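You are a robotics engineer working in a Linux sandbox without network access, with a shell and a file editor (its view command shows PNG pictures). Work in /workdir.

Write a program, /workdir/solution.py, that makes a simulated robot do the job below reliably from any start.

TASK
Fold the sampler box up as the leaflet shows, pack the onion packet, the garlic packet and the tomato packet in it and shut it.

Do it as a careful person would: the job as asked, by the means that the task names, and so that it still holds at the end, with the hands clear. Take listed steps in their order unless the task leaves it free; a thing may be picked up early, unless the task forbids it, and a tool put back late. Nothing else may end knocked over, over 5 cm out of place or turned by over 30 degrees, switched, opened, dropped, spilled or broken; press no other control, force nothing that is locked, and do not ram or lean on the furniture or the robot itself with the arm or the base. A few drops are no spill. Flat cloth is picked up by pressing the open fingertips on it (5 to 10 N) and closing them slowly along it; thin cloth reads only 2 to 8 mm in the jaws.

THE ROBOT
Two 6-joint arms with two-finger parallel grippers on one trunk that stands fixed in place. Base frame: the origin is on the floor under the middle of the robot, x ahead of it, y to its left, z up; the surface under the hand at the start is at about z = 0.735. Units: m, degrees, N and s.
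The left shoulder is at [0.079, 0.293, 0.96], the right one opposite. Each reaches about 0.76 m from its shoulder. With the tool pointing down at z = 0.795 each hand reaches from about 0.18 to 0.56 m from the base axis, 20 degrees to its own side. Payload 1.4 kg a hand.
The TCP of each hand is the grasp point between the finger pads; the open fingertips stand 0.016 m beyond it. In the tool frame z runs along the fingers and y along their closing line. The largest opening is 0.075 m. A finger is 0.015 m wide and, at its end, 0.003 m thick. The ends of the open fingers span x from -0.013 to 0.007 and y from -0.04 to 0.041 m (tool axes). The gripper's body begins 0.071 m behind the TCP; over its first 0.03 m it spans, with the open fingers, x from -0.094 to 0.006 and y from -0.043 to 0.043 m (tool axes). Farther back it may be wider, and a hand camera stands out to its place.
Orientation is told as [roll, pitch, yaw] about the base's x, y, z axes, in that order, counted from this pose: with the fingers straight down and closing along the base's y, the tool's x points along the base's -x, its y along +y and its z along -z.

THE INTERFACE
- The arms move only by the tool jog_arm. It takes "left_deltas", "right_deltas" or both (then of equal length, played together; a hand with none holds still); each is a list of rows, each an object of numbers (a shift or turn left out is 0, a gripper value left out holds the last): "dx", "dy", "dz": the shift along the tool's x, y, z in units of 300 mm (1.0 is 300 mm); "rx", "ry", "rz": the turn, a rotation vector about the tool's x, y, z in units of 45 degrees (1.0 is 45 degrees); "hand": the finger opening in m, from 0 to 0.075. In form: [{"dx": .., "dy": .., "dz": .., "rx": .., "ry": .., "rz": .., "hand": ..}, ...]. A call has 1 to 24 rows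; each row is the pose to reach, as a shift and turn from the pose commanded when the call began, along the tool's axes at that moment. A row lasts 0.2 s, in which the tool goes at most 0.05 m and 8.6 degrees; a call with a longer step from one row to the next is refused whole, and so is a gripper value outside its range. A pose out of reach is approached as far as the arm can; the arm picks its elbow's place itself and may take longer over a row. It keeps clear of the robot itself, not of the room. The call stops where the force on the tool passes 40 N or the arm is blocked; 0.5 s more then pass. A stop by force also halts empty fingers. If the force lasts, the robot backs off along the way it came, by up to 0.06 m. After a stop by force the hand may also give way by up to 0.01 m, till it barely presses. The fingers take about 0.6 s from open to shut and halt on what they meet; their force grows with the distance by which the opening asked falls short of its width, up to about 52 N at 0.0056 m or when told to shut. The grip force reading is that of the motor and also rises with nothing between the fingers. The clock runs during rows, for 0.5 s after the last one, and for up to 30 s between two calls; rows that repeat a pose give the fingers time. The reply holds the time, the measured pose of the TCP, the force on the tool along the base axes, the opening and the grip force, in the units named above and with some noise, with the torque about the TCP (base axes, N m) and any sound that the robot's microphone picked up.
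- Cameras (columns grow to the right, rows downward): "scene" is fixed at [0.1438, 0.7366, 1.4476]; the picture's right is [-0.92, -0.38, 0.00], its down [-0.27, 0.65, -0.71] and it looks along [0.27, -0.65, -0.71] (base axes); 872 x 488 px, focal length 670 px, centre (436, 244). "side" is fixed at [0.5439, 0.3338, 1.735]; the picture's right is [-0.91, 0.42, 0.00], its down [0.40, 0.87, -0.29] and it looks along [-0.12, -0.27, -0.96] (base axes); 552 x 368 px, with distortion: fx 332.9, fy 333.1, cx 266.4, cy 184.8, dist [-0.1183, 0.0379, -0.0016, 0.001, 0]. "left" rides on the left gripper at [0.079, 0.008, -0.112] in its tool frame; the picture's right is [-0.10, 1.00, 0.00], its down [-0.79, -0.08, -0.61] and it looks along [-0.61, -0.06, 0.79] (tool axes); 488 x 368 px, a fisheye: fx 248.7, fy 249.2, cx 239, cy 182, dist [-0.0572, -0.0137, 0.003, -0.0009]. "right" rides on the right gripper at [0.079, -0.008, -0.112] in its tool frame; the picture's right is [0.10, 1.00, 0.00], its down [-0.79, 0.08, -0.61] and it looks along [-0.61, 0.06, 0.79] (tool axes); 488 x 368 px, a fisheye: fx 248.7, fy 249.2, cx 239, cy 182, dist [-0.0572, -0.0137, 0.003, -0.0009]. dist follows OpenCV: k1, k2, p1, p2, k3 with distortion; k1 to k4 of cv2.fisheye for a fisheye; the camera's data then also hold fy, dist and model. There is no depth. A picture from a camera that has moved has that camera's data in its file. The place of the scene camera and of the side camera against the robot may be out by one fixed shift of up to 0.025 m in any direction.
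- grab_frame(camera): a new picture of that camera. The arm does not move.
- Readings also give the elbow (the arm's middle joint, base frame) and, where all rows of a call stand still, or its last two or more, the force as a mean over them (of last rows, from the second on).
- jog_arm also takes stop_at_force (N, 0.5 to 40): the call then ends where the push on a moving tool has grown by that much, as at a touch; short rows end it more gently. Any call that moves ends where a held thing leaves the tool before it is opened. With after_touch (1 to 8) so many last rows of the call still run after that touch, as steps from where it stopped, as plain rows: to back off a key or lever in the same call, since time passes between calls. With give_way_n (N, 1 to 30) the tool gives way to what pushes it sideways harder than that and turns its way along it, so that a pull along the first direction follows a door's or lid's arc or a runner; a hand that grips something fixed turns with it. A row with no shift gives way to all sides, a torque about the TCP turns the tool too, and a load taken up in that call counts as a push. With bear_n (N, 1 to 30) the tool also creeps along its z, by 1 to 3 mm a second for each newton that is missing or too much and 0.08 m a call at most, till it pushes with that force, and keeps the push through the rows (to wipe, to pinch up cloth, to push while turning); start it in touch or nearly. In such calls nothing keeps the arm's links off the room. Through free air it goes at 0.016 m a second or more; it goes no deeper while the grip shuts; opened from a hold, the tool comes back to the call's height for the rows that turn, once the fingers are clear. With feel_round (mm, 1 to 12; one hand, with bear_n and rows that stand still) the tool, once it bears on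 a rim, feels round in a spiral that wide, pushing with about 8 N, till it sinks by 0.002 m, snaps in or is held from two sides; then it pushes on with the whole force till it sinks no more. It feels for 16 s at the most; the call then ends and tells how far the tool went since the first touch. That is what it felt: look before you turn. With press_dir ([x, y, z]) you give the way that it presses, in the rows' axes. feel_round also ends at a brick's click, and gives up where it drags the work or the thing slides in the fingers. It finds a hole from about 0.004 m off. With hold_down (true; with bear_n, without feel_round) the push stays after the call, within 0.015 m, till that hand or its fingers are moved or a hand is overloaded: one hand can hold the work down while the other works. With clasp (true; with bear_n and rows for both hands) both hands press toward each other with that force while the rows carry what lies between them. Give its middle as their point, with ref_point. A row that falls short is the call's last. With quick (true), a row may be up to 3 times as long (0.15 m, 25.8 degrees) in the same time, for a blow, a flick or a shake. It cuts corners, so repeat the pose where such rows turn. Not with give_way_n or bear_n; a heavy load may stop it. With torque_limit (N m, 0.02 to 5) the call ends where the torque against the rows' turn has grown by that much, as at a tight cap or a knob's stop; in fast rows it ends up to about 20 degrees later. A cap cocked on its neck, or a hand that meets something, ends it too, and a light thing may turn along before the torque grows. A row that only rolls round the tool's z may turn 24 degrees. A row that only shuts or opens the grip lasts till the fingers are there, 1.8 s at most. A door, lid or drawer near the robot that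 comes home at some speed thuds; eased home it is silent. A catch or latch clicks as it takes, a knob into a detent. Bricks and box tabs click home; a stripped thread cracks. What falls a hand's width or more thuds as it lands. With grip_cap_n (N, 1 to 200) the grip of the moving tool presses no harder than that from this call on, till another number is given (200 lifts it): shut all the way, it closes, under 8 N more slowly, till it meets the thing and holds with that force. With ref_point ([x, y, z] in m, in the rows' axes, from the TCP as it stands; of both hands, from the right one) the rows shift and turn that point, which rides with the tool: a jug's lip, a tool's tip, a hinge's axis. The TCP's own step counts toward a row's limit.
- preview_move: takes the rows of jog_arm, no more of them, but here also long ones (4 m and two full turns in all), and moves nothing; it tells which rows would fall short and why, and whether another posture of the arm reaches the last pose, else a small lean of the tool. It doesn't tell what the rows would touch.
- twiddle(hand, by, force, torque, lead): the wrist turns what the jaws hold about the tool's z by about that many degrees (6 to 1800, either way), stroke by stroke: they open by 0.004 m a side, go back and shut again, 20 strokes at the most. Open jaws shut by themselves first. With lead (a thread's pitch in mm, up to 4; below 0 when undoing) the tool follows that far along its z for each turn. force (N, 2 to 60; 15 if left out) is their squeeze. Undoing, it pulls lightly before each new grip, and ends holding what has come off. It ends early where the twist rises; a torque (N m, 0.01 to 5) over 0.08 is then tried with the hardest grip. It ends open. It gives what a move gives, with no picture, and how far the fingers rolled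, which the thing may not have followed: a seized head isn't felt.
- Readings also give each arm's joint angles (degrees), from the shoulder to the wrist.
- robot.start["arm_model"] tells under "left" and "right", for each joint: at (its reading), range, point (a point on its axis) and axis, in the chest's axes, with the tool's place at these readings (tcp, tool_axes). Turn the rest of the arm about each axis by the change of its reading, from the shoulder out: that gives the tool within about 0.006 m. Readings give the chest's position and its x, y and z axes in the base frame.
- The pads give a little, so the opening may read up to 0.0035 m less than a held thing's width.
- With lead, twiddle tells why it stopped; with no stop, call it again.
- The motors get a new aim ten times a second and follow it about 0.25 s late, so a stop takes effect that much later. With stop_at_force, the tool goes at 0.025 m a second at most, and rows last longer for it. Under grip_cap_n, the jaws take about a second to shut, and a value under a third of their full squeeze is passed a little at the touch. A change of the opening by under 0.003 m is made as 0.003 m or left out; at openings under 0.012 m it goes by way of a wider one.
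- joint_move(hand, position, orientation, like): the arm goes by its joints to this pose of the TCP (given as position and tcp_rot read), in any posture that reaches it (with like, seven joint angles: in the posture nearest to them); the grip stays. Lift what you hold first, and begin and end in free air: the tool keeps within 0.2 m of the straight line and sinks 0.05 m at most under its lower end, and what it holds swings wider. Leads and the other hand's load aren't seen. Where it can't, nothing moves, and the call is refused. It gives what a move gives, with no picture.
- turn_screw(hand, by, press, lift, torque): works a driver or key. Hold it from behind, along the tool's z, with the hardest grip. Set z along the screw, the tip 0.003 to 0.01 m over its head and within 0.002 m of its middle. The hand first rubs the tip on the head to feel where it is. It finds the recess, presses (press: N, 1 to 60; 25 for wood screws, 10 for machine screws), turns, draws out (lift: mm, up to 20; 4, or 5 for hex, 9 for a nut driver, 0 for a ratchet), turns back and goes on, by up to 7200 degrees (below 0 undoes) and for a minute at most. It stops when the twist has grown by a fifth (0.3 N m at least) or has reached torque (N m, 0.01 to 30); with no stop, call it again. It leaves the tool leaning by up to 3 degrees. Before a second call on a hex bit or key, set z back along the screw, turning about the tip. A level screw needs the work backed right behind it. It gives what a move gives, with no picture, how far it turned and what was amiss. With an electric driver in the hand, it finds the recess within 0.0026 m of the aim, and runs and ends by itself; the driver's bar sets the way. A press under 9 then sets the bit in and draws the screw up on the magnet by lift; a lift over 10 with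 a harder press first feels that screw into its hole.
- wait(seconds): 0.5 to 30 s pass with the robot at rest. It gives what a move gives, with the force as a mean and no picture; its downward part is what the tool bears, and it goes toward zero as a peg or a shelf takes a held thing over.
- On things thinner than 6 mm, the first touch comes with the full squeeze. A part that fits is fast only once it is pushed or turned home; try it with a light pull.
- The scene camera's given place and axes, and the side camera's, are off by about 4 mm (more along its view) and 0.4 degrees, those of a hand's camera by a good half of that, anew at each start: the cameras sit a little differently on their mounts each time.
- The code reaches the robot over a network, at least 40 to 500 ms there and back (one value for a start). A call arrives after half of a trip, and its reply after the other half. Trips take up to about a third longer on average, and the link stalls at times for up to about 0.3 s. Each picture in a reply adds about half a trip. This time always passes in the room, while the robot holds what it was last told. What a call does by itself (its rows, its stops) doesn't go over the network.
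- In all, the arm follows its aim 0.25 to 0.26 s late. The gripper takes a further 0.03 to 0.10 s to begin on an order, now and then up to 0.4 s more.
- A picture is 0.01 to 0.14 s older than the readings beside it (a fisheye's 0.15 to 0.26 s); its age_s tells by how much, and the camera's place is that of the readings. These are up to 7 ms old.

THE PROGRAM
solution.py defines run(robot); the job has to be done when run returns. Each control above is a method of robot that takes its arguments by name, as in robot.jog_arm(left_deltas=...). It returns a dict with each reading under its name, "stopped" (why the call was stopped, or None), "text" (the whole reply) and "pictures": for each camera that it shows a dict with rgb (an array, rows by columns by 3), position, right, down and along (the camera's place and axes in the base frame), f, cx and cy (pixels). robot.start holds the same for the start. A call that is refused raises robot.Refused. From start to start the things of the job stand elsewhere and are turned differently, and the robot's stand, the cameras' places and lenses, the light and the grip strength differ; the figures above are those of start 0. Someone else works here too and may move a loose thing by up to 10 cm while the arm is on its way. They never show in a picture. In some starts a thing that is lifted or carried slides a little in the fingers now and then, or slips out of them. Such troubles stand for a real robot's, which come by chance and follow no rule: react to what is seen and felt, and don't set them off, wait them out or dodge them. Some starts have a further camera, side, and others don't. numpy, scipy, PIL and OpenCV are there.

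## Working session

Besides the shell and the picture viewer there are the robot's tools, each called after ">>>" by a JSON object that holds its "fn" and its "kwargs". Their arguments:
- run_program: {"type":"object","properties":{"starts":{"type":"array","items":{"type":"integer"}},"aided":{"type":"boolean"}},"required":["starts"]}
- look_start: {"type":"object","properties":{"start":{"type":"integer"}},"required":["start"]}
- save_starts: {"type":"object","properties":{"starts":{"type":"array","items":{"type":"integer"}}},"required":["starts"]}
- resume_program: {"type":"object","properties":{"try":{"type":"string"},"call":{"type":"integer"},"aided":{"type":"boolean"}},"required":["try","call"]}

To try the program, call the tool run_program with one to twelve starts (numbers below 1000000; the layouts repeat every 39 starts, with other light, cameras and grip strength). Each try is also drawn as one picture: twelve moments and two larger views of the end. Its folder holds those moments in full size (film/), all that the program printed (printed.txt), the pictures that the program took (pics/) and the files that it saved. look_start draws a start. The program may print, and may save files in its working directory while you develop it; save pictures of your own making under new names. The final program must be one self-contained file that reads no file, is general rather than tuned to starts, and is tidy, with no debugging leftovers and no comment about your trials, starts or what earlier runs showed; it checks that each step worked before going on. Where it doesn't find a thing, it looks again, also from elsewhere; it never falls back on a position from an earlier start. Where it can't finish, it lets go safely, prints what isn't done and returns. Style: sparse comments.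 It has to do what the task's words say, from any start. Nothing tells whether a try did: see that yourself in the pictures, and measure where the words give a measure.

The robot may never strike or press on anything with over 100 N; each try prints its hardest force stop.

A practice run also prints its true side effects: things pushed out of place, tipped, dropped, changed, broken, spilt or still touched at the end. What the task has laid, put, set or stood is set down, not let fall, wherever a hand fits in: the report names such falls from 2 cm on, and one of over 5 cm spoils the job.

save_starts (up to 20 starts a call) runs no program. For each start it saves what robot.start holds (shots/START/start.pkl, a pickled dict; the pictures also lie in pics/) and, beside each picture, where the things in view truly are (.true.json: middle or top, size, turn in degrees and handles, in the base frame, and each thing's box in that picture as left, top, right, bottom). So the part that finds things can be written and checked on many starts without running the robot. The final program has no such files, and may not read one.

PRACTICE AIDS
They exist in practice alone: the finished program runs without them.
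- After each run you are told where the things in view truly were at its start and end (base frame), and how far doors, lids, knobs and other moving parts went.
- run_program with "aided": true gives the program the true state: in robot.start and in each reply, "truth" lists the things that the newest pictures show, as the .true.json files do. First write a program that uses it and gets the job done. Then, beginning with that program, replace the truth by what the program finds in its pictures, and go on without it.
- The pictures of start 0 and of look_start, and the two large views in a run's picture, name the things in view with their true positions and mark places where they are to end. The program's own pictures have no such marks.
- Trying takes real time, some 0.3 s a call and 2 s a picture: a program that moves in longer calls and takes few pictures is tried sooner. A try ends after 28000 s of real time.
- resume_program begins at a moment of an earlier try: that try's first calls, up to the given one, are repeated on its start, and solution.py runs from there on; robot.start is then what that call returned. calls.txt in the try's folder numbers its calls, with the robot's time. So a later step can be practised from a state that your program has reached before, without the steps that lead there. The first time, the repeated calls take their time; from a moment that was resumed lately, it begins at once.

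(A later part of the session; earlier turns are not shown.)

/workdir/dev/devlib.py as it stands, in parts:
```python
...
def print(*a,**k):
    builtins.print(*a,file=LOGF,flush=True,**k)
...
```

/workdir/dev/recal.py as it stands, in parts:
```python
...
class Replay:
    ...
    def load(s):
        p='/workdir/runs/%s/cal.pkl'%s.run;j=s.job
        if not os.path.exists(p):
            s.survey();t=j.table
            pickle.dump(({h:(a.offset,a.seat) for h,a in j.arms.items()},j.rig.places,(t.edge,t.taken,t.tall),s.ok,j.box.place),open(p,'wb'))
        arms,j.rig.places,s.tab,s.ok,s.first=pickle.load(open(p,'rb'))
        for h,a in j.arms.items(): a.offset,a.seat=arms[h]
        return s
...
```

```bash
cd /workdir/dev; sed -n 270,290p d_moves.py; grep -n "def pack_tasks" -A40 e_plan.py; cat crop.py; cat mont.py
```

```text
            Leg(ways, speed=0.05), Leg([ways[-1].free(), ways[-1].free(0.02 * EZ)])]


def taking(yaw, tilt, skew=0, side=0):
    """Tool pose on a packet, in axes at the middle of its underside with x across it."""
    return standing(rot(EZ, skew) @ rot(EY, side) @ rot(EX, tilt) @ leaning(np.eye(4), yaw), mm(0, 0, 3 - abs(side) / 4), 0.052)


def lay_packet(box, grip, yaw, slot, stacked):
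    """The outer packets go down on the floor; the middle one as far as the fingers can follow it between them."""
    def way(x, z):
        return Way(pose(rot(EY, -slot / 7) @ rot(EZ, yaw), mm(x, 8, 3 + z) + TABLE * EZ) @ grip, 0.052, box=box, order=0)
    entry, depth = 0.85 * slot, 19 if stacked else 3 if abs(slot) > 30 else 9
    loose = way(slot, depth + 2).but(jaw=0.056, order=None)
    return [Leg([way(entry, 58)], speed=0.08), Leg([way(entry, 25)]), Leg([way(slot, max(14, depth)), way(slot, depth)], speed=0.03),
            Leg([loose, loose, loose.free(mm(-slot / 12, 0, 48))], speed=0.04)]


def shut_lid(box, spot, side, yaw, rise):
    """One hand, `rise` mm higher than reckoned, lays the lid over, its other finger behind the back wall, and presses it down.
    The second hand backs the box at first; then it bears on the flap and leads it in behind the front wall.
201:def pack_tasks(crew, packet, slot, stacked):
202-    """For each good grip on a packet, the task of laying it in the box. A packet taken askew turns to fit the jaws."""
203-    grips, tasks = [], []
204-    for (hand, arm), yaw, tilt in itertools.product(crew.arms.items(), (90, 270), (0, 14, -14, 28, -28, 40, -40, 48, -48)):
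205-        skews = np.array(list(itertools.product((0, 12, -12, 24, -24), (0, 8, -8))))
206-        takes = np.array([taking(yaw, tilt, *skew) for skew in skews])
207-        T = np.stack([shifted(packet @ takes, z * EZ) for z in (0, 0.08)], 1)
208-        costs, spheres = exerting(arm, T, np.zeros(6), 0.075)
209-        costs = costs.max(1) + (tilt / 50) ** 2 + ((skews / [30, 12]) ** 2).sum(1)
210-        clear = (spheres[:, 0, 0, 9:19] @ [0, 0, 1, -1]).min(1) > packet[2, 3] + 0.008
211-        costs[~clear | (crew.table.overhead(spheres[:, 0, 0]) < 0)] = np.inf
212-        grips.append((costs.min(), hand, yaw, tilt, takes[costs.argmin()]))
213-    for cost, hand, yaw, tilt, take in sorted(grips, key=lambda grip: grip[0]):
214-        if cost < 4 and sum(task.hands == [hand] for task in tasks) < 4:
215-            strokes = [(min(cost, 1) / 2, lay_packet(crew.box.home, taking(yaw, tilt), turn, slot, stacked)) for turn in (0, 180)]
216-            task = Packing(strokes, hand, packet, take)
217-            tasks += [task] if task.strokes else []
218-    return tasks
219-
220-
221-def shut_task(box, rise):
222-    strokes = [((side / 40) ** 2 + abs(x) / 300, shut_lid(box.home, x, side, yaw, rise))
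223-               for x, yaw, side in itertools.product((-25, 0, 25), (0, 180), (0, 14, -14, 28, -28))]
224-    return Task(['lid', 'lid flap', 'back wall'], strokes, backstops(), persist=True)
225-
226-
227-def settle_task(box, seconds):
228-    strokes = [(cost + abs(x) / 300, press(box.home.bent({'lid': 95}), R, mm(x, -42, 44), 6, seconds, 0.035))
229-               for x in (-30, 0, 30) for cost, R in HOLD_AXES[:72:3]]
230-    return Task(['lid', 'lid flap'], strokes)
231-
232-
233-def pry_task(box):
234-    strokes = [(((lean - 32) / 20) ** 2 + (side / 40) ** 2 + abs(x) / 300, pry_lid(box.home, leaning(np.eye(4), yaw, -lean, side), x))
235-               for x, yaw, lean, side in itertools.product((-50, 0, 50), range(0, 181, 45), (22, 32), (0, 14, -14, 28, -28))]
236-    return Task(['lid flap', 'lid', *FRONT], strokes)
237-
238-
239-def handles(box):
240-    return [side for side in SIDES if box.angles[side + ' side'] > 55]
241-
import sys,cv2,numpy as np,glob,os
d,cam,a,b,x0,y0,x1,y1,cols,s=sys.argv[1:11]
fs=sorted(glob.glob(d+'/pics/*_%s.png'%cam),key=lambda f:int(os.path.basename(f).split('_')[0]))
fs=[f for f in fs if int(a)<=int(os.path.basename(f).split('_')[0])<=int(b)]
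step=int(sys.argv[11]) if len(sys.argv)>11 else 1
ims=[]
for f in fs[::step]:
    im=cv2.imread(f)[int(y0):int(y1),int(x0):int(x1)]
    im=cv2.resize(im,None,fx=float(s),fy=float(s),interpolation=cv2.INTER_AREA)
    cv2.putText(im,os.path.basename(f).split('_')[0],(4,14),0,.5,(0,255,255),1);ims.append(im)
c=int(cols)
while len(ims)%c: ims.append(ims[0]*0)
cv2.imwrite('/workdir/pics/r.png',np.vstack([np.hstack(ims[i:i+c]) for i in range(0,len(ims),c)]))
import sys,cv2,numpy as np,glob
# usage: mont.py cols scale files...
cols=int(sys.argv[1]);s=float(sys.argv[2]);ims=[cv2.imread(f) for f in sys.argv[3:]]
H=int(368*s);ims=[cv2.resize(i,(int(i.shape[1]*H/i.shape[0]),H),interpolation=cv2.INTER_AREA if H<i.shape[0] else cv2.INTER_CUBIC) for i in ims]
for i,f in zip(ims,sys.argv[3:]): cv2.putText(i,f.split('/')[-1][:-4],(4,14),0,.5,(0,255,255),1)
rows=[np.hstack(ims[i:i+cols]) for i in range(0,len(ims),cols)];W=max(r.shape[1] for r in rows)
cv2.imwrite('/workdir/pics/r.png',np.vstack([np.pad(r,((0,0),(0,W-r.shape[1]),(0,0))) for r in rows]))
```

```bash
cd /workdir; python3 - <<'E'
import glob,os,json
d='runs/125_start600016'
fs=sorted(glob.glob(d+'/pics/*.png'),key=lambda f:int(os.path.basename(f).split('_')[0]))
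print(len(fs), [os.path.basename(f) for f in fs[-70:]])
print(json.load(open(fs[-1][:-4]+'.json')))
E
grep -c grab_frame runs/125_start600016/calls.txt; sed -n 1619,1682p runs/125_start600016/calls.txt | tr '\n' ';'
```

```text
640 ['1499_left.png', '1500_right.png', '1501_scene.png', '1502_side.png', '1505_left.png', '1506_scene.png', '1518_left.png', '1519_right.png', '1522_left.png', '1523_right.png', '1524_scene.png', '1525_side.png', '1528_left.png', '1529_scene.png', '1539_left.png', '1540_right.png', '1543_left.png', '1544_right.png', '1545_scene.png', '1546_side.png', '1549_right.png', '1559_right.png', '1568_right.png', '1569_scene.png', '1576_left.png', '1577_right.png', '1580_left.png', '1581_right.png', '1582_scene.png', '1583_side.png', '1586_left.png', '1589_right.png', '1599_left.png', '1602_right.png', '1611_right.png', '1612_scene.png', '1619_left.png', '1620_right.png', '1623_left.png', '1624_right.png', '1625_scene.png', '1626_side.png', '1629_left.png', '1632_right.png', '1641_left.png', '1644_left.png', '1647_right.png', '1656_right.png', '1657_scene.png', '1664_left.png', '1665_right.png', '1668_left.png', '1669_right.png', '1670_scene.png', '1671_side.png', '1674_left.png', '1677_left.png', '1678_scene.png', '1696_left.png', '1697_right.png', '1700_left.png', '1701_right.png', '1702_scene.png', '1703_side.png', '1704_left.png', '1705_right.png', '1708_left.png', '1709_right.png', '1710_scene.png', '1711_side.png']
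{'position': [0.2494, -0.0961, 1.8381], 'right': [0.2457, -0.9694, 0.0], 'down': [-0.9463, -0.2398, -0.2167], 'along': [0.21, 0.0532, -0.9762], 'f': 421.3, 'cx': 266.4, 'cy': 184.8, 'fy': 421.5, 'dist': [-0.1183, 0.0379, -0.0016, 0.001, 0], 'model': 'radial', 'age_s': 0.049}
636
1619 2406.1 s jog_arm;1620 2407.3 s wait;1621 2409.6 s jog_arm;1622 2409.8 s preview_move;1623 2415.3 s jog_arm;1624 2416.2 s jog_arm;1625 2416.4 s grab_frame;1626 2416.7 s grab_frame;1627 2417.1 s preview_move;1628 2418.6 s jog_arm;1629 2420.1 s jog_arm;1630 2421.6 s jog_arm;1631 2424.7 s jog_arm;1632 2426.0 s jog_arm;1633 2426.2 s grab_frame;1634 2426.4 s grab_frame;1635 2426.9 s preview_move;1636 2430.4 s jog_arm;1637 2430.6 s grab_frame;1638 2430.8 s grab_frame;1639 2431.1 s grab_frame;1640 2431.3 s grab_frame;1641 2432.3 s preview_move;1642 2436.6 s jog_arm;1643 2436.8 s grab_frame;1644 2438.4 s preview_move;1645 2443.8 s jog_arm;1646 2443.9 s grab_frame;1647 2444.2 s grab_frame;1648 2444.7 s preview_move;1649 2446.4 s jog_arm;1650 2448.3 s jog_arm;1651 2450.2 s jog_arm;1652 2455.7 s jog_arm;1653 2457.8 s jog_arm;1654 2459.1 s jog_arm;1655 2460.2 s jog_arm;1656 2462.5 s jog_arm;1657 2465.0 s jog_arm;1658 2466.1 s jog_arm;1659 2469.2 s jog_arm;1660 2470.3 s jog_arm;1661 2473.6 s jog_arm;1662 2475.3 s wait;1663 2478.7 s jog_arm;1664 2480.4 s jog_arm;1665 2480.6 s grab_frame;1666 2480.8 s grab_frame;1667 2481.3 s preview_move;1668 2485.5 s jog_arm;1669 2485.7 s grab_frame;1670 2486.1 s grab_frame;1671 2486.4 s grab_frame;1672 2486.7 s grab_frame;1673 2495.9 s grab_frame;1674 2496.2 s grab_frame;1675 2496.6 s preview_move;1676 2498.5 s jog_arm;1677 2498.7 s grab_frame;1678 2499.0 s grab_frame;1679 2499.2 s grab_frame;1680 2499.5 s grab_frame;1681 2502.0 s preview_move;1682 2506.3 s jog_arm;
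```

```bash
cd /workdir/runs/125_start600016/pics; python3 /workdir/dev/mont.py 3 1.1 1559_right.png 1568_right.png 1569_scene.png 1577_right.png 1576_left.png 1582_scene.png 1611_right.png 1620_right.png 1612_scene.png
```

```text
(no output)
```

View /workdir/pics/r.png

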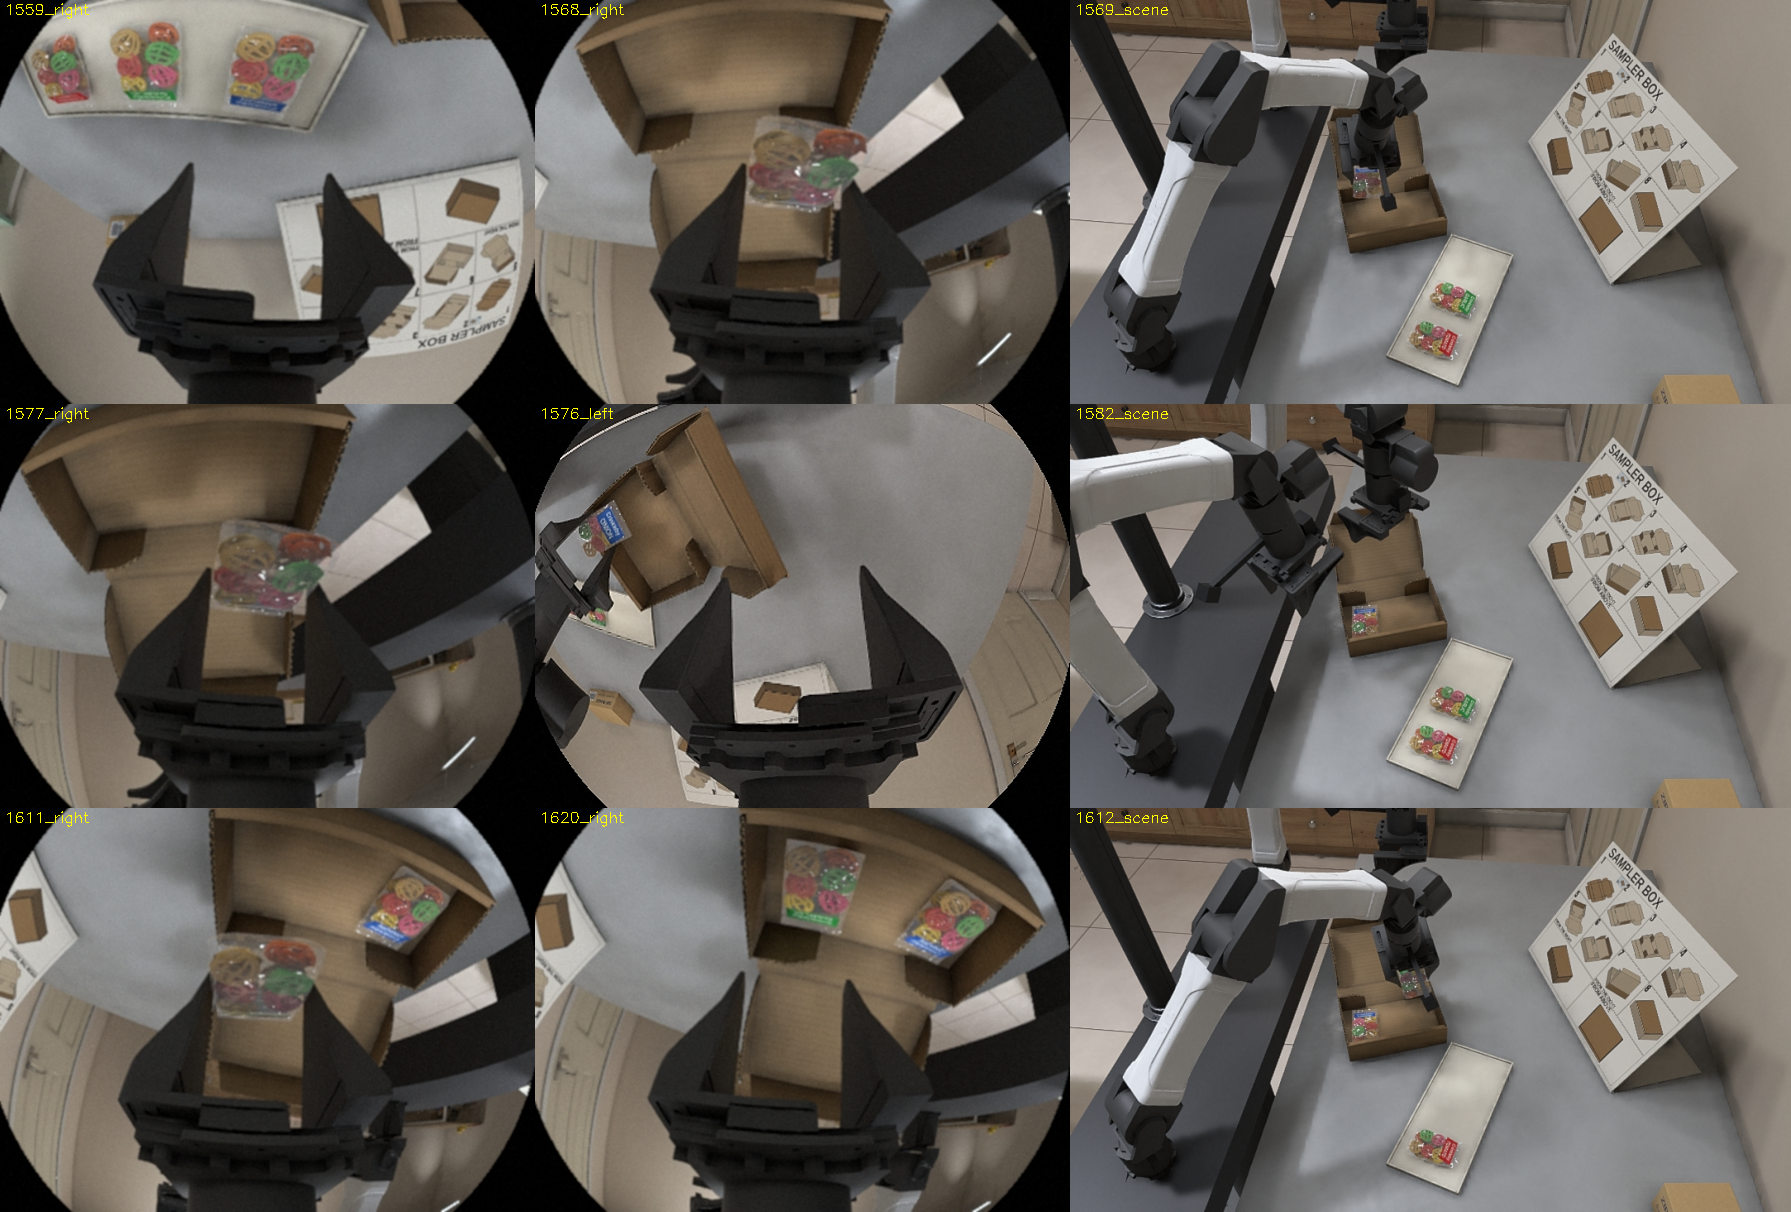

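```bash
cd /workdir/runs/125_start600016/pics; python3 - <<'E'
import cv2,numpy as np
a=[cv2.resize(cv2.imread(f)[80:260,150:350],None,fx=3,fy=3,interpolation=cv2.INTER_CUBIC) for f in ('1568_right.png','1577_right.png','1611_right.png')]
b=[cv2.resize(cv2.imread('1576_left.png')[50:230,0:200],None,fx=3,fy=3,interpolation=cv2.INTER_CUBIC)]+[cv2.resize(cv2.imread(f)[80:260,150:350],None,fx=3,fy=3,interpolation=cv2.INTER_CUBIC) for f in ('1656_right.png','1665_right.png')]
cv2.imwrite('/workdir/pics/r.png',np.vstack([np.hstack(a),np.hstack(b)]))
E
```

```text
(no output)
```

View /workdir/pics/r.png

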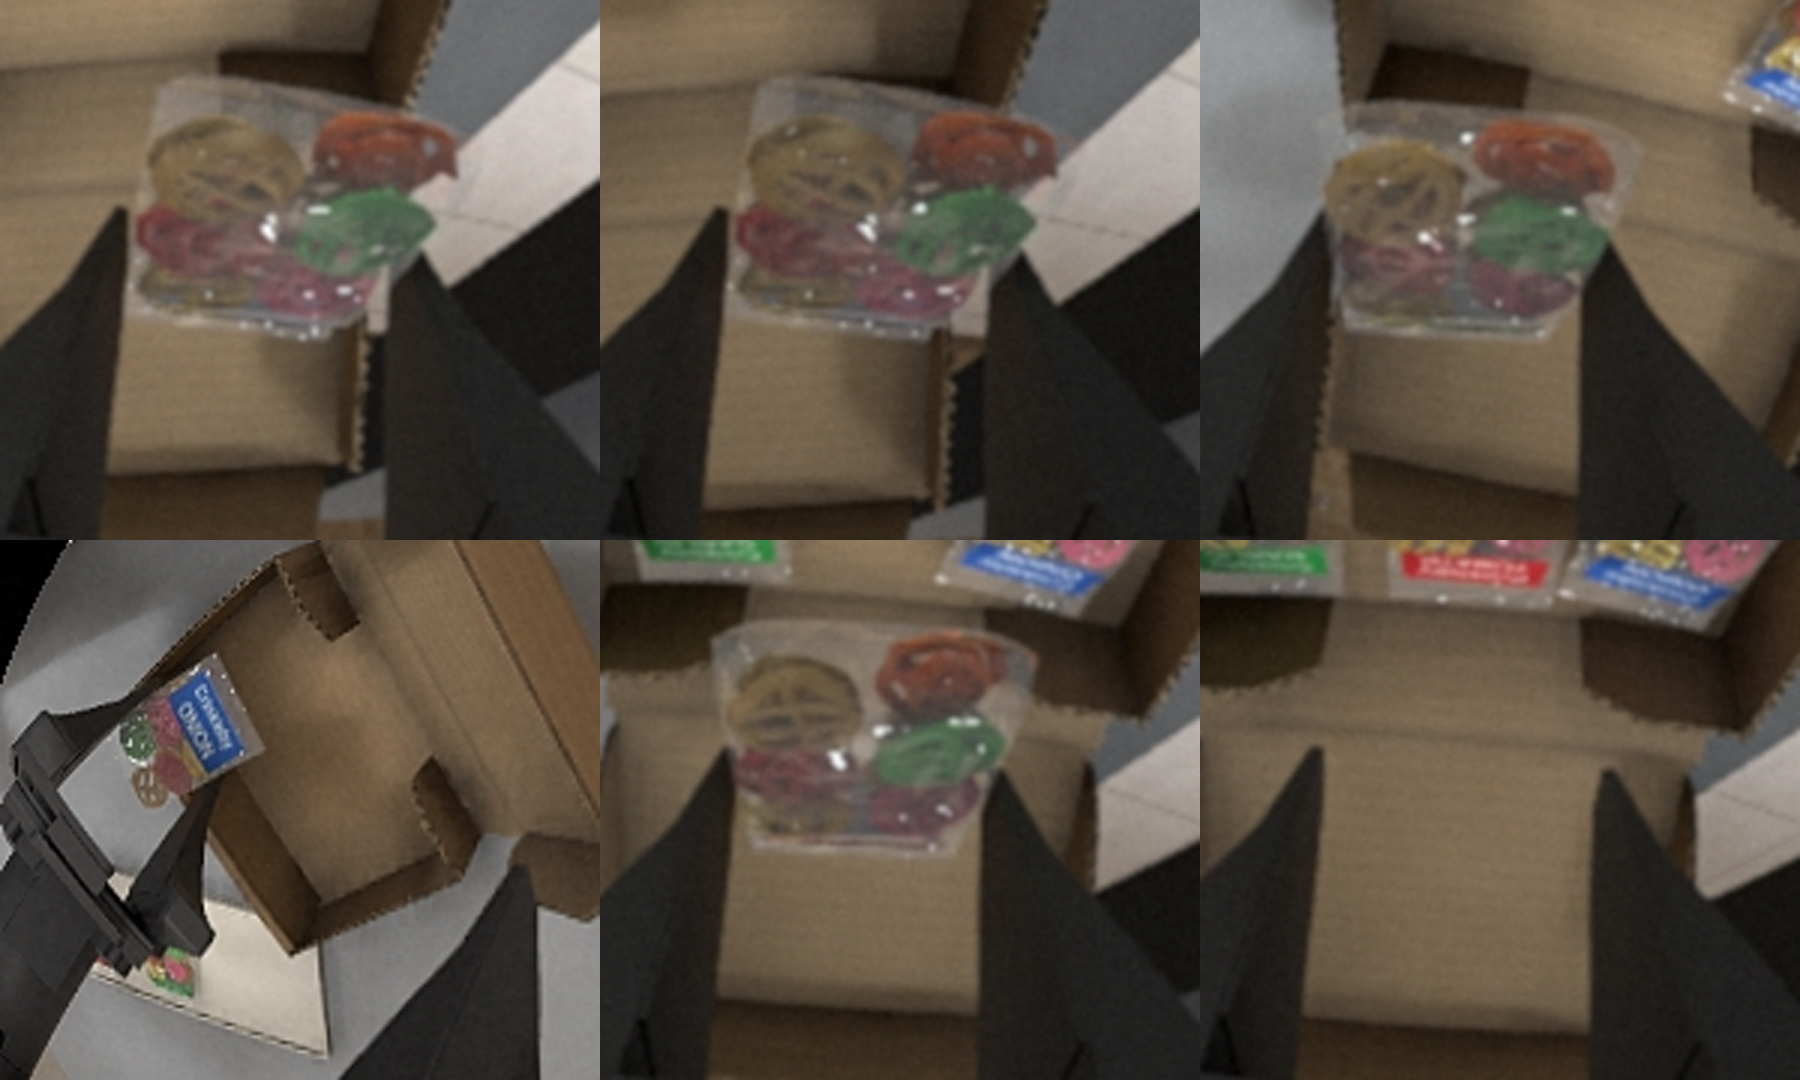

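```bash
cd /workdir/dev; cat a_core.py
```

```text
"""Fold the sampler box, pack the three packets in it and shut it."""
import contextlib
import copy
import heapq
import itertools
from functools import lru_cache

import numpy as np
import cv2
from scipy.ndimage import map_coordinates
from scipy.spatial.transform import Rotation as Rot

TABLE = 0.735
HANDS = ('left', 'right')
DOWN = np.diag([-1.0, 1.0, -1.0])
JOINTS = [0, 1, 3, 4, 5, 6]
EX, EY, EZ = np.eye(3)
STIFFNESS = np.array([80.0, 80, 80, 10, 10, 10])
LAG = np.radians([[-0.27, -1.05, -1.1, -0.75, -0.65, -0.6], [0.27, 1.05, 0.7, 0.7, 0.65, 0.65]])
TIP = np.array([0, 0, 0.016])
SQUARE = np.array([(1, 1, 0), (1, -1, 0), (-1, -1, 0), (-1, 1, 0)])


class Trouble(Exception):
    pass


# ---------------------------------------------------------------- geometry

def unit(v):
    v = np.asarray(v, float)
    return v / (np.linalg.norm(v, axis=-1, keepdims=True) + 1e-12)


def skew(v):
    return np.array([[0, -v[2], v[1]], [v[2], 0, -v[0]], [-v[1], v[0], 0.0]])


def turned(axis, radians):
    k, a = skew(axis), np.asarray(radians)[..., None, None]
    return np.eye(3) + np.sin(a) * k + (1 - np.cos(a)) * (k @ k)


def expm(w):
    a = np.sqrt(w[0] ** 2 + w[1] ** 2 + w[2] ** 2) + 1e-15
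    return turned(w / a, a)


def logm(R):
    v = np.array([R[2, 1] - R[1, 2], R[0, 2] - R[2, 0], R[1, 0] - R[0, 1]]) / 2
    s, c = np.linalg.norm(v), (np.trace(R) - 1) / 2
    if c < -0.99:
        return Rot.from_matrix(R).as_rotvec()
    return v if s < 1e-9 else v * np.arctan2(s, c) / s


def rot(axis, degrees):
    return turned(unit(axis), np.radians(degrees))


def pose(R=np.eye(3), p=(0, 0, 0)):
    T = np.zeros(np.broadcast_shapes(R.shape[:-2], np.shape(p)[:-1]) + (4, 4))
    T[..., :3, :3], T[..., :3, 3], T[..., 3, 3] = R, p, 1
    return T


def planar(place):
    """The transforms for places (x, y, yaw) on the table."""
    x, y, yaw = np.moveaxis(np.asarray(place, float), -1, 0)
    return pose(turned(EZ, np.radians(yaw)), np.stack([x, y, 0 * x], -1))


def inv(T):
    return pose(T[:3, :3].T, -T[:3, :3].T @ T[:3, 3])


def carry(T, P):
    """Points P[n, 3], or one point, as they lie under the transforms T[..., 4, 4]."""
    return P @ np.swapaxes(T[..., :3, :3], -1, -2) + (T[..., None, :3, 3] if np.ndim(P) > 1 else T[..., :3, 3])


def about(point, axis, degrees):
    R = rot(axis, degrees)
    return pose(R, point - R @ point)


def shifted(T, d):
    return pose(T[..., :3, :3], T[..., :3, 3] + d)


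def blend(A, B, s):
    return pose(expm(s * logm(B[:3, :3] @ A[:3, :3].T)) @ A[:3, :3], A[:3, 3] + s * (B[:3, 3] - A[:3, 3]))


def gap(A, B):
    return np.linalg.norm(A[:3, 3] - B[:3, 3]), np.degrees(np.linalg.norm(logm(A[:3, :3].T @ B[:3, :3])))


def wrap(degrees):
    return (degrees + 180) % 360 - 180


def mm(*v):
    return np.array(v, float) / 1000


def axes(along, side):
    """Tool axes with the fingers pointing along `along` and tool x as near to `side` as may be."""
    z = unit(along)
    x = unit(np.asarray(side, float) - z * np.dot(side, z))
    return np.column_stack([x, np.cross(z, x), z])


# ---------------------------------------------------------------- arms

class Way:
    """A point of a path: tool pose, opening, the force to exert at the tool's point `at`, the box as it will be.
    `order` is the opening to ask for where the jaws are to squeeze; `aid` tells the other hand's part (see Holds)."""

    def __init__(self, T, jaw=0.0, force=(0, 0, 0), box=None, at=TIP, speed=None, torque=0, order=None, aid=None):
        self.T, self.jaw, self.force, self.box, self.at, self.speed = T, jaw, np.array(force, float), box, at, speed
        self.torque, self.order, self.aid = np.zeros(3) + torque, order, aid
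        self.wrench = np.r_[force, np.cross(T[:3, :3] @ at, force) + torque]

    @property
    def grip(self):
        return self.jaw if self.order is None else self.order

    def but(self, **changes):
        return Way(**{**{k: v for k, v in vars(self).items() if k != 'wrench'}, **changes})

    def moved(self, G):
        return self.but(T=G @ self.T, force=G[:3, :3] @ self.force, torque=G[:3, :3] @ self.torque)

    def free(self, shift=(0, 0, 0)):
        return Way(shifted(self.T, shift), self.jaw, box=self.box, order=self.order)

    def back(self, distance):
        return self.free(distance * unit(EZ - self.T[:3, 2]))


class Arm:
    """Kinematics of one arm, its commanded pose and what is known of its errors."""

    def __init__(self, name, start):
        model, chest = start['arm_model'][name], np.array(start['chest position'])
        self.name = name
        self.at = np.radians(model['at'])[JOINTS]
        self.limits = np.radians(model['range'])[JOINTS]
        self.points = np.array(model['point'])[JOINTS] + chest
        self.axes = unit(np.array(model['axis'])[JOINTS])
        self.home = pose(Rot.from_matrix(np.array(model['tool_axes']).T).as_matrix(), np.array(model['tcp']) + chest)
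        self.offset, self.seat = np.zeros(6), np.eye(4)
        self.lag = LAG.copy()
        self.read(start)
        self.let_go()

    def read(self, reply):
        n = self.name
        self.seen = pose(Rot.from_euler('xyz', reply[n + '_tcp_rot'], degrees=True).as_matrix() @ DOWN, reply[n + '_position'])
        coarse = np.radians(reply[n + '_joint angles'])[JOINTS]
        self.q = (coarse + self.ik(self.seen, coarse)[0]) / 2
        self.opening = reply[n + '_opening']
        self.force = np.array(reply.get(n + '_mean force', reply[n + '_force']))

    def fk(self, q, jacobian=False):
        R, t, A, P = np.broadcast_to(np.eye(3), q.shape[:-1] + (3, 3)), 0, [], []
        for axis, point, turn in zip(self.axes, self.points, np.moveaxis(q - self.at, -1, 0)):
            A.append(R @ axis)
            P.append(R @ point + t)
            R = R @ turned(axis, turn)
            t = P[-1] - R @ point
        T = pose(R, t) @ self.home
        if not jacobian:
            return T
        A, D = np.stack(A, -1), T[..., :3, 3:] - np.stack(P, -1)
        return T, np.concatenate([np.cross(A, D, axis=-2), A], -2)

    def ik(self, T, q):
        for _ in range(40):
            now, J = self.fk(q, True)
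            e = np.r_[T[:3, 3] - now[:3, 3], logm(T[:3, :3] @ now[:3, :3].T)]
            if np.abs(e).max() < 2e-5:
                return q, True
            step = np.linalg.solve(J.T @ J + 1e-5 * np.eye(6), J.T @ e)
            q = q + step * min(1, 0.4 / np.abs(step).max())
        return q, False

    def joints_for(self, T, q):
        q, ok = self.ik(T, q + self.offset)
        return q - self.offset, ok

    def reaching(self, T, q):
        """Joint angles within their limits that put the tool at a pose or close by."""
        q, ok = self.joints_for(T, q)
        within = np.clip(q, self.limits[:, 0] + 0.02, self.limits[:, 1] - 0.02)
        if not ok or np.abs(within - q).max() > 0.12:
            raise Trouble('the %s arm cannot reach %s' % (self.name, np.round(T[:3, 3], 3)))
        return within

    @property
    def tool(self):
        return self.fk(self.q + self.offset)

    @property
    def goal(self):
        return self.fk(self.q_goal + self.offset)

    def lead(self, way):
        return np.where(way > 0, self.lag[1], -self.lag[0]) * way

    def learn(self):
        """At rest in free air, each joint's error shows how it lags here in the direction it last went."""
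        self.lag = np.clip(self.lag + (np.outer([-1, 1], self.way) > 0.9) * (self.q_goal - self.q), LAG - 0.02, LAG + 0.02)

    def row(self, T):
        D = inv(self.cmd) @ T
        return dict(zip(('dx', 'dy', 'dz', 'rx', 'ry', 'rz'), np.r_[D[:3, 3] / 0.3, logm(D[:3, :3]) * 4 / np.pi].tolist()))

    def let_go(self):
        """After a call that was cut short, the command of either arm is about where it stands."""
        self.cmd, self.q_cmd, self.q_goal, self.synced = self.seen, self.q, self.q, False
        self.way, self.wrench, self.jaw = np.zeros(6), np.zeros(6), self.opening

    def bearable(self, q, wrench):
        """How far the joints yield to a load, and the share of it at which the arm does not yet count as blocked."""
        J = self.fk(q, True)[1]
        yielding = (J * wrench[..., None]).sum(-2) / STIFFNESS
        share = 1 / np.maximum(1, np.linalg.norm((J[..., :3, :] * yielding[..., None, :]).sum(-1), axis=-1) / 0.095)
        return yielding * share[..., None], share

    def sag(self, q, wrench):
        return self.bearable(q, wrench)[0] if wrench.any() else 0


class Rig:
    """Moves both arms along paths, leading each joint by the lag that its friction causes."""

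    def __init__(self, robot):
        self.robot = robot
        self.arms = {h: Arm(h, robot.start) for h in HANDS}
        self.cameras = [c for c in ('scene', 'side') if c in robot.start['pictures']]
        self.places, self.clicks = {}, 0

    def take(self, reply):
        self.reply = reply
        self.clicks += sum(line.count('click') for line in reply['text'].splitlines() if 'heard' in line)
        for arm in self.arms.values():
            arm.read(reply)
        return reply

    def jump(self, hand, T):
        """An absolute move, after which the commanded pose is known again."""
        arm = self.arms[hand]
        q, _ = arm.joints_for(T, arm.q)
        cmd = arm.fk(q)
        angles = Rot.from_matrix(cmd[:3, :3] @ DOWN).as_euler('xyz', degrees=True)
        try:
            self.take(self.robot.joint_move(hand=hand, position=cmd[:3, 3].tolist(), orientation=angles.tolist()))
        except self.robot.Refused as refusal:
            raise Trouble(str(refusal))
        arm.cmd, arm.q_cmd, arm.q_goal, arm.wrench, arm.synced = cmd, q, q, np.zeros(6), True
        arm.way = np.clip((q - arm.q) / arm.lag[1], -1, 1)

    def send(self, rows, **options):
        """rows: for each hand a list of (joint command, opening)."""
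        count = max(len(r) for r in rows.values())
        rows = {h: r + [r[-1]] * (count - len(r)) for h, r in rows.items()}
        last = {h: (self.arms[h].q_cmd, self.arms[h].cmd) for h in rows}
        steps = {h: [] for h in rows}
        for i in range(count):
            gaps = [gap(last[h][1], self.arms[h].fk(rows[h][i][0])) for h in rows]
            n = int(max(max(d / 0.045, a / 7.8) for d, a in gaps)) + 1
            for h in rows:
                q0, (q1, jaw) = last[h][0], rows[h][i]
                for k in range(1, n + 1):
                    q = q0 + (q1 - q0) * k / n
                    steps[h].append((q, self.arms[h].fk(q), jaw))
                last[h] = steps[h][-1][:2]
        for i in range(0, len(steps[next(iter(rows))]), 24):
            call = {}
            for h in rows:
                arm, call[h + '_deltas'] = self.arms[h], []
                for q, T, jaw in steps[h][i:i + 24]:
                    row = arm.row(T)
                    if abs(jaw - arm.jaw) > 1e-6:
                        row['hand'] = arm.jaw = float(np.clip(jaw, 0, 0.075))
                    call[h + '_deltas'].append(row)
                arm.q_cmd, arm.cmd = q, T
            try:
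                reply = self.take(self.robot.jog_arm(**call, **options))
                amiss = reply['stopped'] or next((line for line in reply['text'].splitlines() if 'out of reach' in line), None)
            except self.robot.Refused as refusal:
                amiss = str(refusal)
            if amiss:
                self.break_off(amiss)

    def break_off(self, reason):
        for arm in self.arms.values():
            arm.let_go()
        raise Trouble(reason)

    def move(self, speed=0.12, turn=35, squeeze=None, closing=0.08, **paths):
        """Follow equally long lists of Ways, with one hand or both."""
        last = {h: Way(self.arms[h].goal, self.arms[h].jaw, self.arms[h].wrench[:3]) for h in paths}
        for h in paths:
            last[h].wrench = self.arms[h].wrench
        q, steps = {h: self.arms[h].q_goal for h in paths}, {h: [] for h in paths}
        for ways in zip(*paths.values()):
            ways, seconds = dict(zip(paths, ways)), 0.1
            for h, way in ways.items():
                d, a = gap(last[h].T, way.T)
                d += np.linalg.norm(way.force - last[h].force) / 500
                seconds = max(seconds, d / (way.speed or speed), a / turn, abs(way.grip - last[h].grip) / closing)
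            n = int(seconds * 5 + 0.99)
            for h, way in ways.items():
                arm, old = self.arms[h], last[h]
                for s in np.arange(1, n + 1) / n:
                    q[h] = arm.reaching(blend(old.T, way.T, s), q[h])
                    grip = old.grip + (way.grip - old.grip) * s
                    grip = grip if grip > 0.016 else way.grip  # small steps near shut get lost
                    steps[h].append((q[h], grip, old.wrench + (way.wrench - old.wrench) * s))
            last = ways
        self.follow(steps, **({'grip_cap_n': squeeze} if squeeze else {}))

    def allowed(self, **paths):
        """Whether the robot would go through these Ways without falling short."""
        call = {}
        for h, ways in paths.items():
            arm, q, call[h + '_deltas'] = self.arms[h], self.arms[h].q_goal, []
            for way in ways[:24]:
                q, _ = arm.joints_for(way.T, q)
                call[h + '_deltas'].append(arm.row(arm.fk(q + arm.sag(q, 1.15 * way.wrench))))
        return 'would fall short' not in self.robot.preview_move(**call)['text']

    def follow(self, steps, **options):
        """steps: for each hand a list of (joint angles, opening, wrench to exert)."""
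        rows = {}
        for h in steps:
            arm, rows[h] = self.arms[h], []
            for q, jaw, wrench in steps[h]:
                arm.way = np.clip(arm.way + (q - arm.q_goal) / np.radians(0.12), -1, 1)
                rows[h].append((q + arm.lead(arm.way) + arm.sag(q, wrench), jaw))
                arm.q_goal, arm.wrench = q, wrench
            rows[h].append(rows[h][-1])
        self.send(rows, **options)

    def grip(self, hand, opening, **options):
        self.send({hand: [(self.arms[hand].q_cmd, opening)] * 2}, **options)

    def rest(self, seconds):
        """Under a heavy load the robot may ease off without a word, which resets its commanded poses."""
        before = {h: np.linalg.norm(arm.force) for h, arm in self.arms.items()}
        self.take(self.robot.wait(seconds=seconds))
        if any(np.linalg.norm(arm.force) < before[h] - 12 for h, arm in self.arms.items()):
            self.break_off('the robot has eased off')

    def picture(self, camera):
        cam = Camera(self.robot.grab_frame(camera=camera)['pictures'][camera], self.arms.get(camera))
        cam.T = self.places.get(camera, cam.T)
        cam.links = np.vstack([limb(arm, arm.tool, 0)[1][:7] for arm in self.arms.values() if arm is not cam.arm])
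        return cam


# ---------------------------------------------------------------- cameras

class Camera:
    def __init__(self, shot, arm=None):
        self.rgb, self.arm = shot['rgb'], arm
        self.lens = {k: shot.get(k) for k in ('f', 'fy', 'cx', 'cy', 'dist', 'model')}
        R = Rot.from_matrix(np.column_stack([shot['right'], shot['down'], shot['along']])).as_matrix()
        self.T = pose(R, shot['position'])
        if arm is not None:
            self.mount = arm.seat @ inv(arm.seen) @ self.T
            self.q, self.T = arm.q, arm.tool @ self.mount
        self.filtered, self.links = None, []

    def pivot(self):
        return self.T[:3, 3] if self.arm is None else (self.T @ inv(self.mount))[:3, 3]

    def inside(self, u):
        height, width = self.rgb.shape[:2]
        ok = (u[..., 0] > 4) & (u[..., 0] < width - 5) & (u[..., 1] > 4) & (u[..., 1] < height - 5)
        if self.lens['model'] == 'fisheye':
            ok &= np.hypot(u[..., 0] - self.lens['cx'], u[..., 1] - self.lens['cy']) < 0.93 * self.lens['f']
        return ok

    def layers(self):
        """Log pictures of red over blue and of brightness, and where the robot is not in the way. Also finds the table's tint."""
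        if self.filtered is None:
            self.logs = logs = np.log(cv2.GaussianBlur(self.rgb.astype(np.float32), (0, 0), 0.7) + 4)
            warm, light = logs[..., 0] - logs[..., 2], logs.mean(-1)
            u = self.project(np.mgrid[0.3:0.75:0.01, -0.35:0.6:0.01, TABLE:TABLE + 0.5].reshape(3, -1).T)
            col, row = u[self.inside(u)].astype(int).T
            if len(col) < 50:
                row, col = np.mgrid[50:300:10, 100:400:10].reshape(2, -1)
            level = np.percentile(light[row, col], 75)
            lit, dark = light[row, col] > level - 0.65, light < level - 0.95
            self.neutral = np.percentile(warm[row, col][lit], 15) + 0.02
            self.grey = np.median(logs[row, col][lit & (warm[row, col] < self.neutral + 0.1)], 0)
            black = np.uint8(dark & (cv2.GaussianBlur(warm, (0, 0), 1) < self.neutral + 0.25))
            plain = 1 - np.float32(cv2.dilate(cv2.erode(black, None), None, iterations=4) * dark)
            for *centre, radius in self.links:
                depth = (centre - self.T[:3, 3]) @ self.T[:3, 2]
                if depth > 0.1:
                    cv2.circle(plain, tuple(map(int, self.project(centre))), int(1.1 * self.lens['f'] * radius / depth), 0, -1)
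            self.filtered = warm, light, plain
        return self.filtered

    def sample(self, P, layer):
        """Where a grid of points is in plain view, and what a layer has there."""
        u = self.project(P).astype(np.float32)
        plain, values = (cv2.remap(picture, u[..., 0], u[..., 1], cv2.INTER_LINEAR) for picture in (self.layers()[2], layer))
        return self.inside(u) & (plain > 0.5), values

    def inks(self):
        """How red, green and blue each pixel is; grey and card count as none of them."""
        self.layers()
        red, green, blue = np.moveaxis(self.logs - self.grey, -1, 0)
        hue = (red - green) - 0.7 * np.maximum(green - blue, 0)
        return np.clip(np.dstack([hue - 0.14, np.minimum(-hue - 0.14, green - blue), np.minimum(blue - red, blue - green) - 0.1]) / 0.12, 0, 1)

    def project(self, P):
        x, y, z = np.moveaxis((np.asarray(P) - self.T[:3, 3]) @ self.T[:3, :3], -1, 0)
        lens = self.lens
        if lens['model'] == 'fisheye':
            r = np.hypot(x, y) + 1e-12
            t, k = np.minimum(np.arctan2(r, z), 1.5), lens['dist']
            t2 = t * t
            g = t * (1 + t2 * (k[0] + t2 * (k[1] + t2 * (k[2] + t2 * k[3])))) / r
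            u, v = x * g, y * g
        else:
            z = np.maximum(z, 0.01)
            u, v = np.clip(x / z, -1.5, 1.5), np.clip(y / z, -1.5, 1.5)
            if lens['dist'] is not None:
                k1, k2, p1, p2, k3 = lens['dist']
                r2 = u * u + v * v
                g = 1 + r2 * (k1 + r2 * (k2 + r2 * k3))
                u, v = u * g + 2 * p1 * u * v + p2 * (r2 + 2 * u * u), v * g + p1 * (r2 + 2 * v * v) + 2 * p2 * u * v
        return np.stack([lens['f'] * u + lens['cx'], (lens['fy'] or lens['f']) * v + lens['cy']], -1)
```

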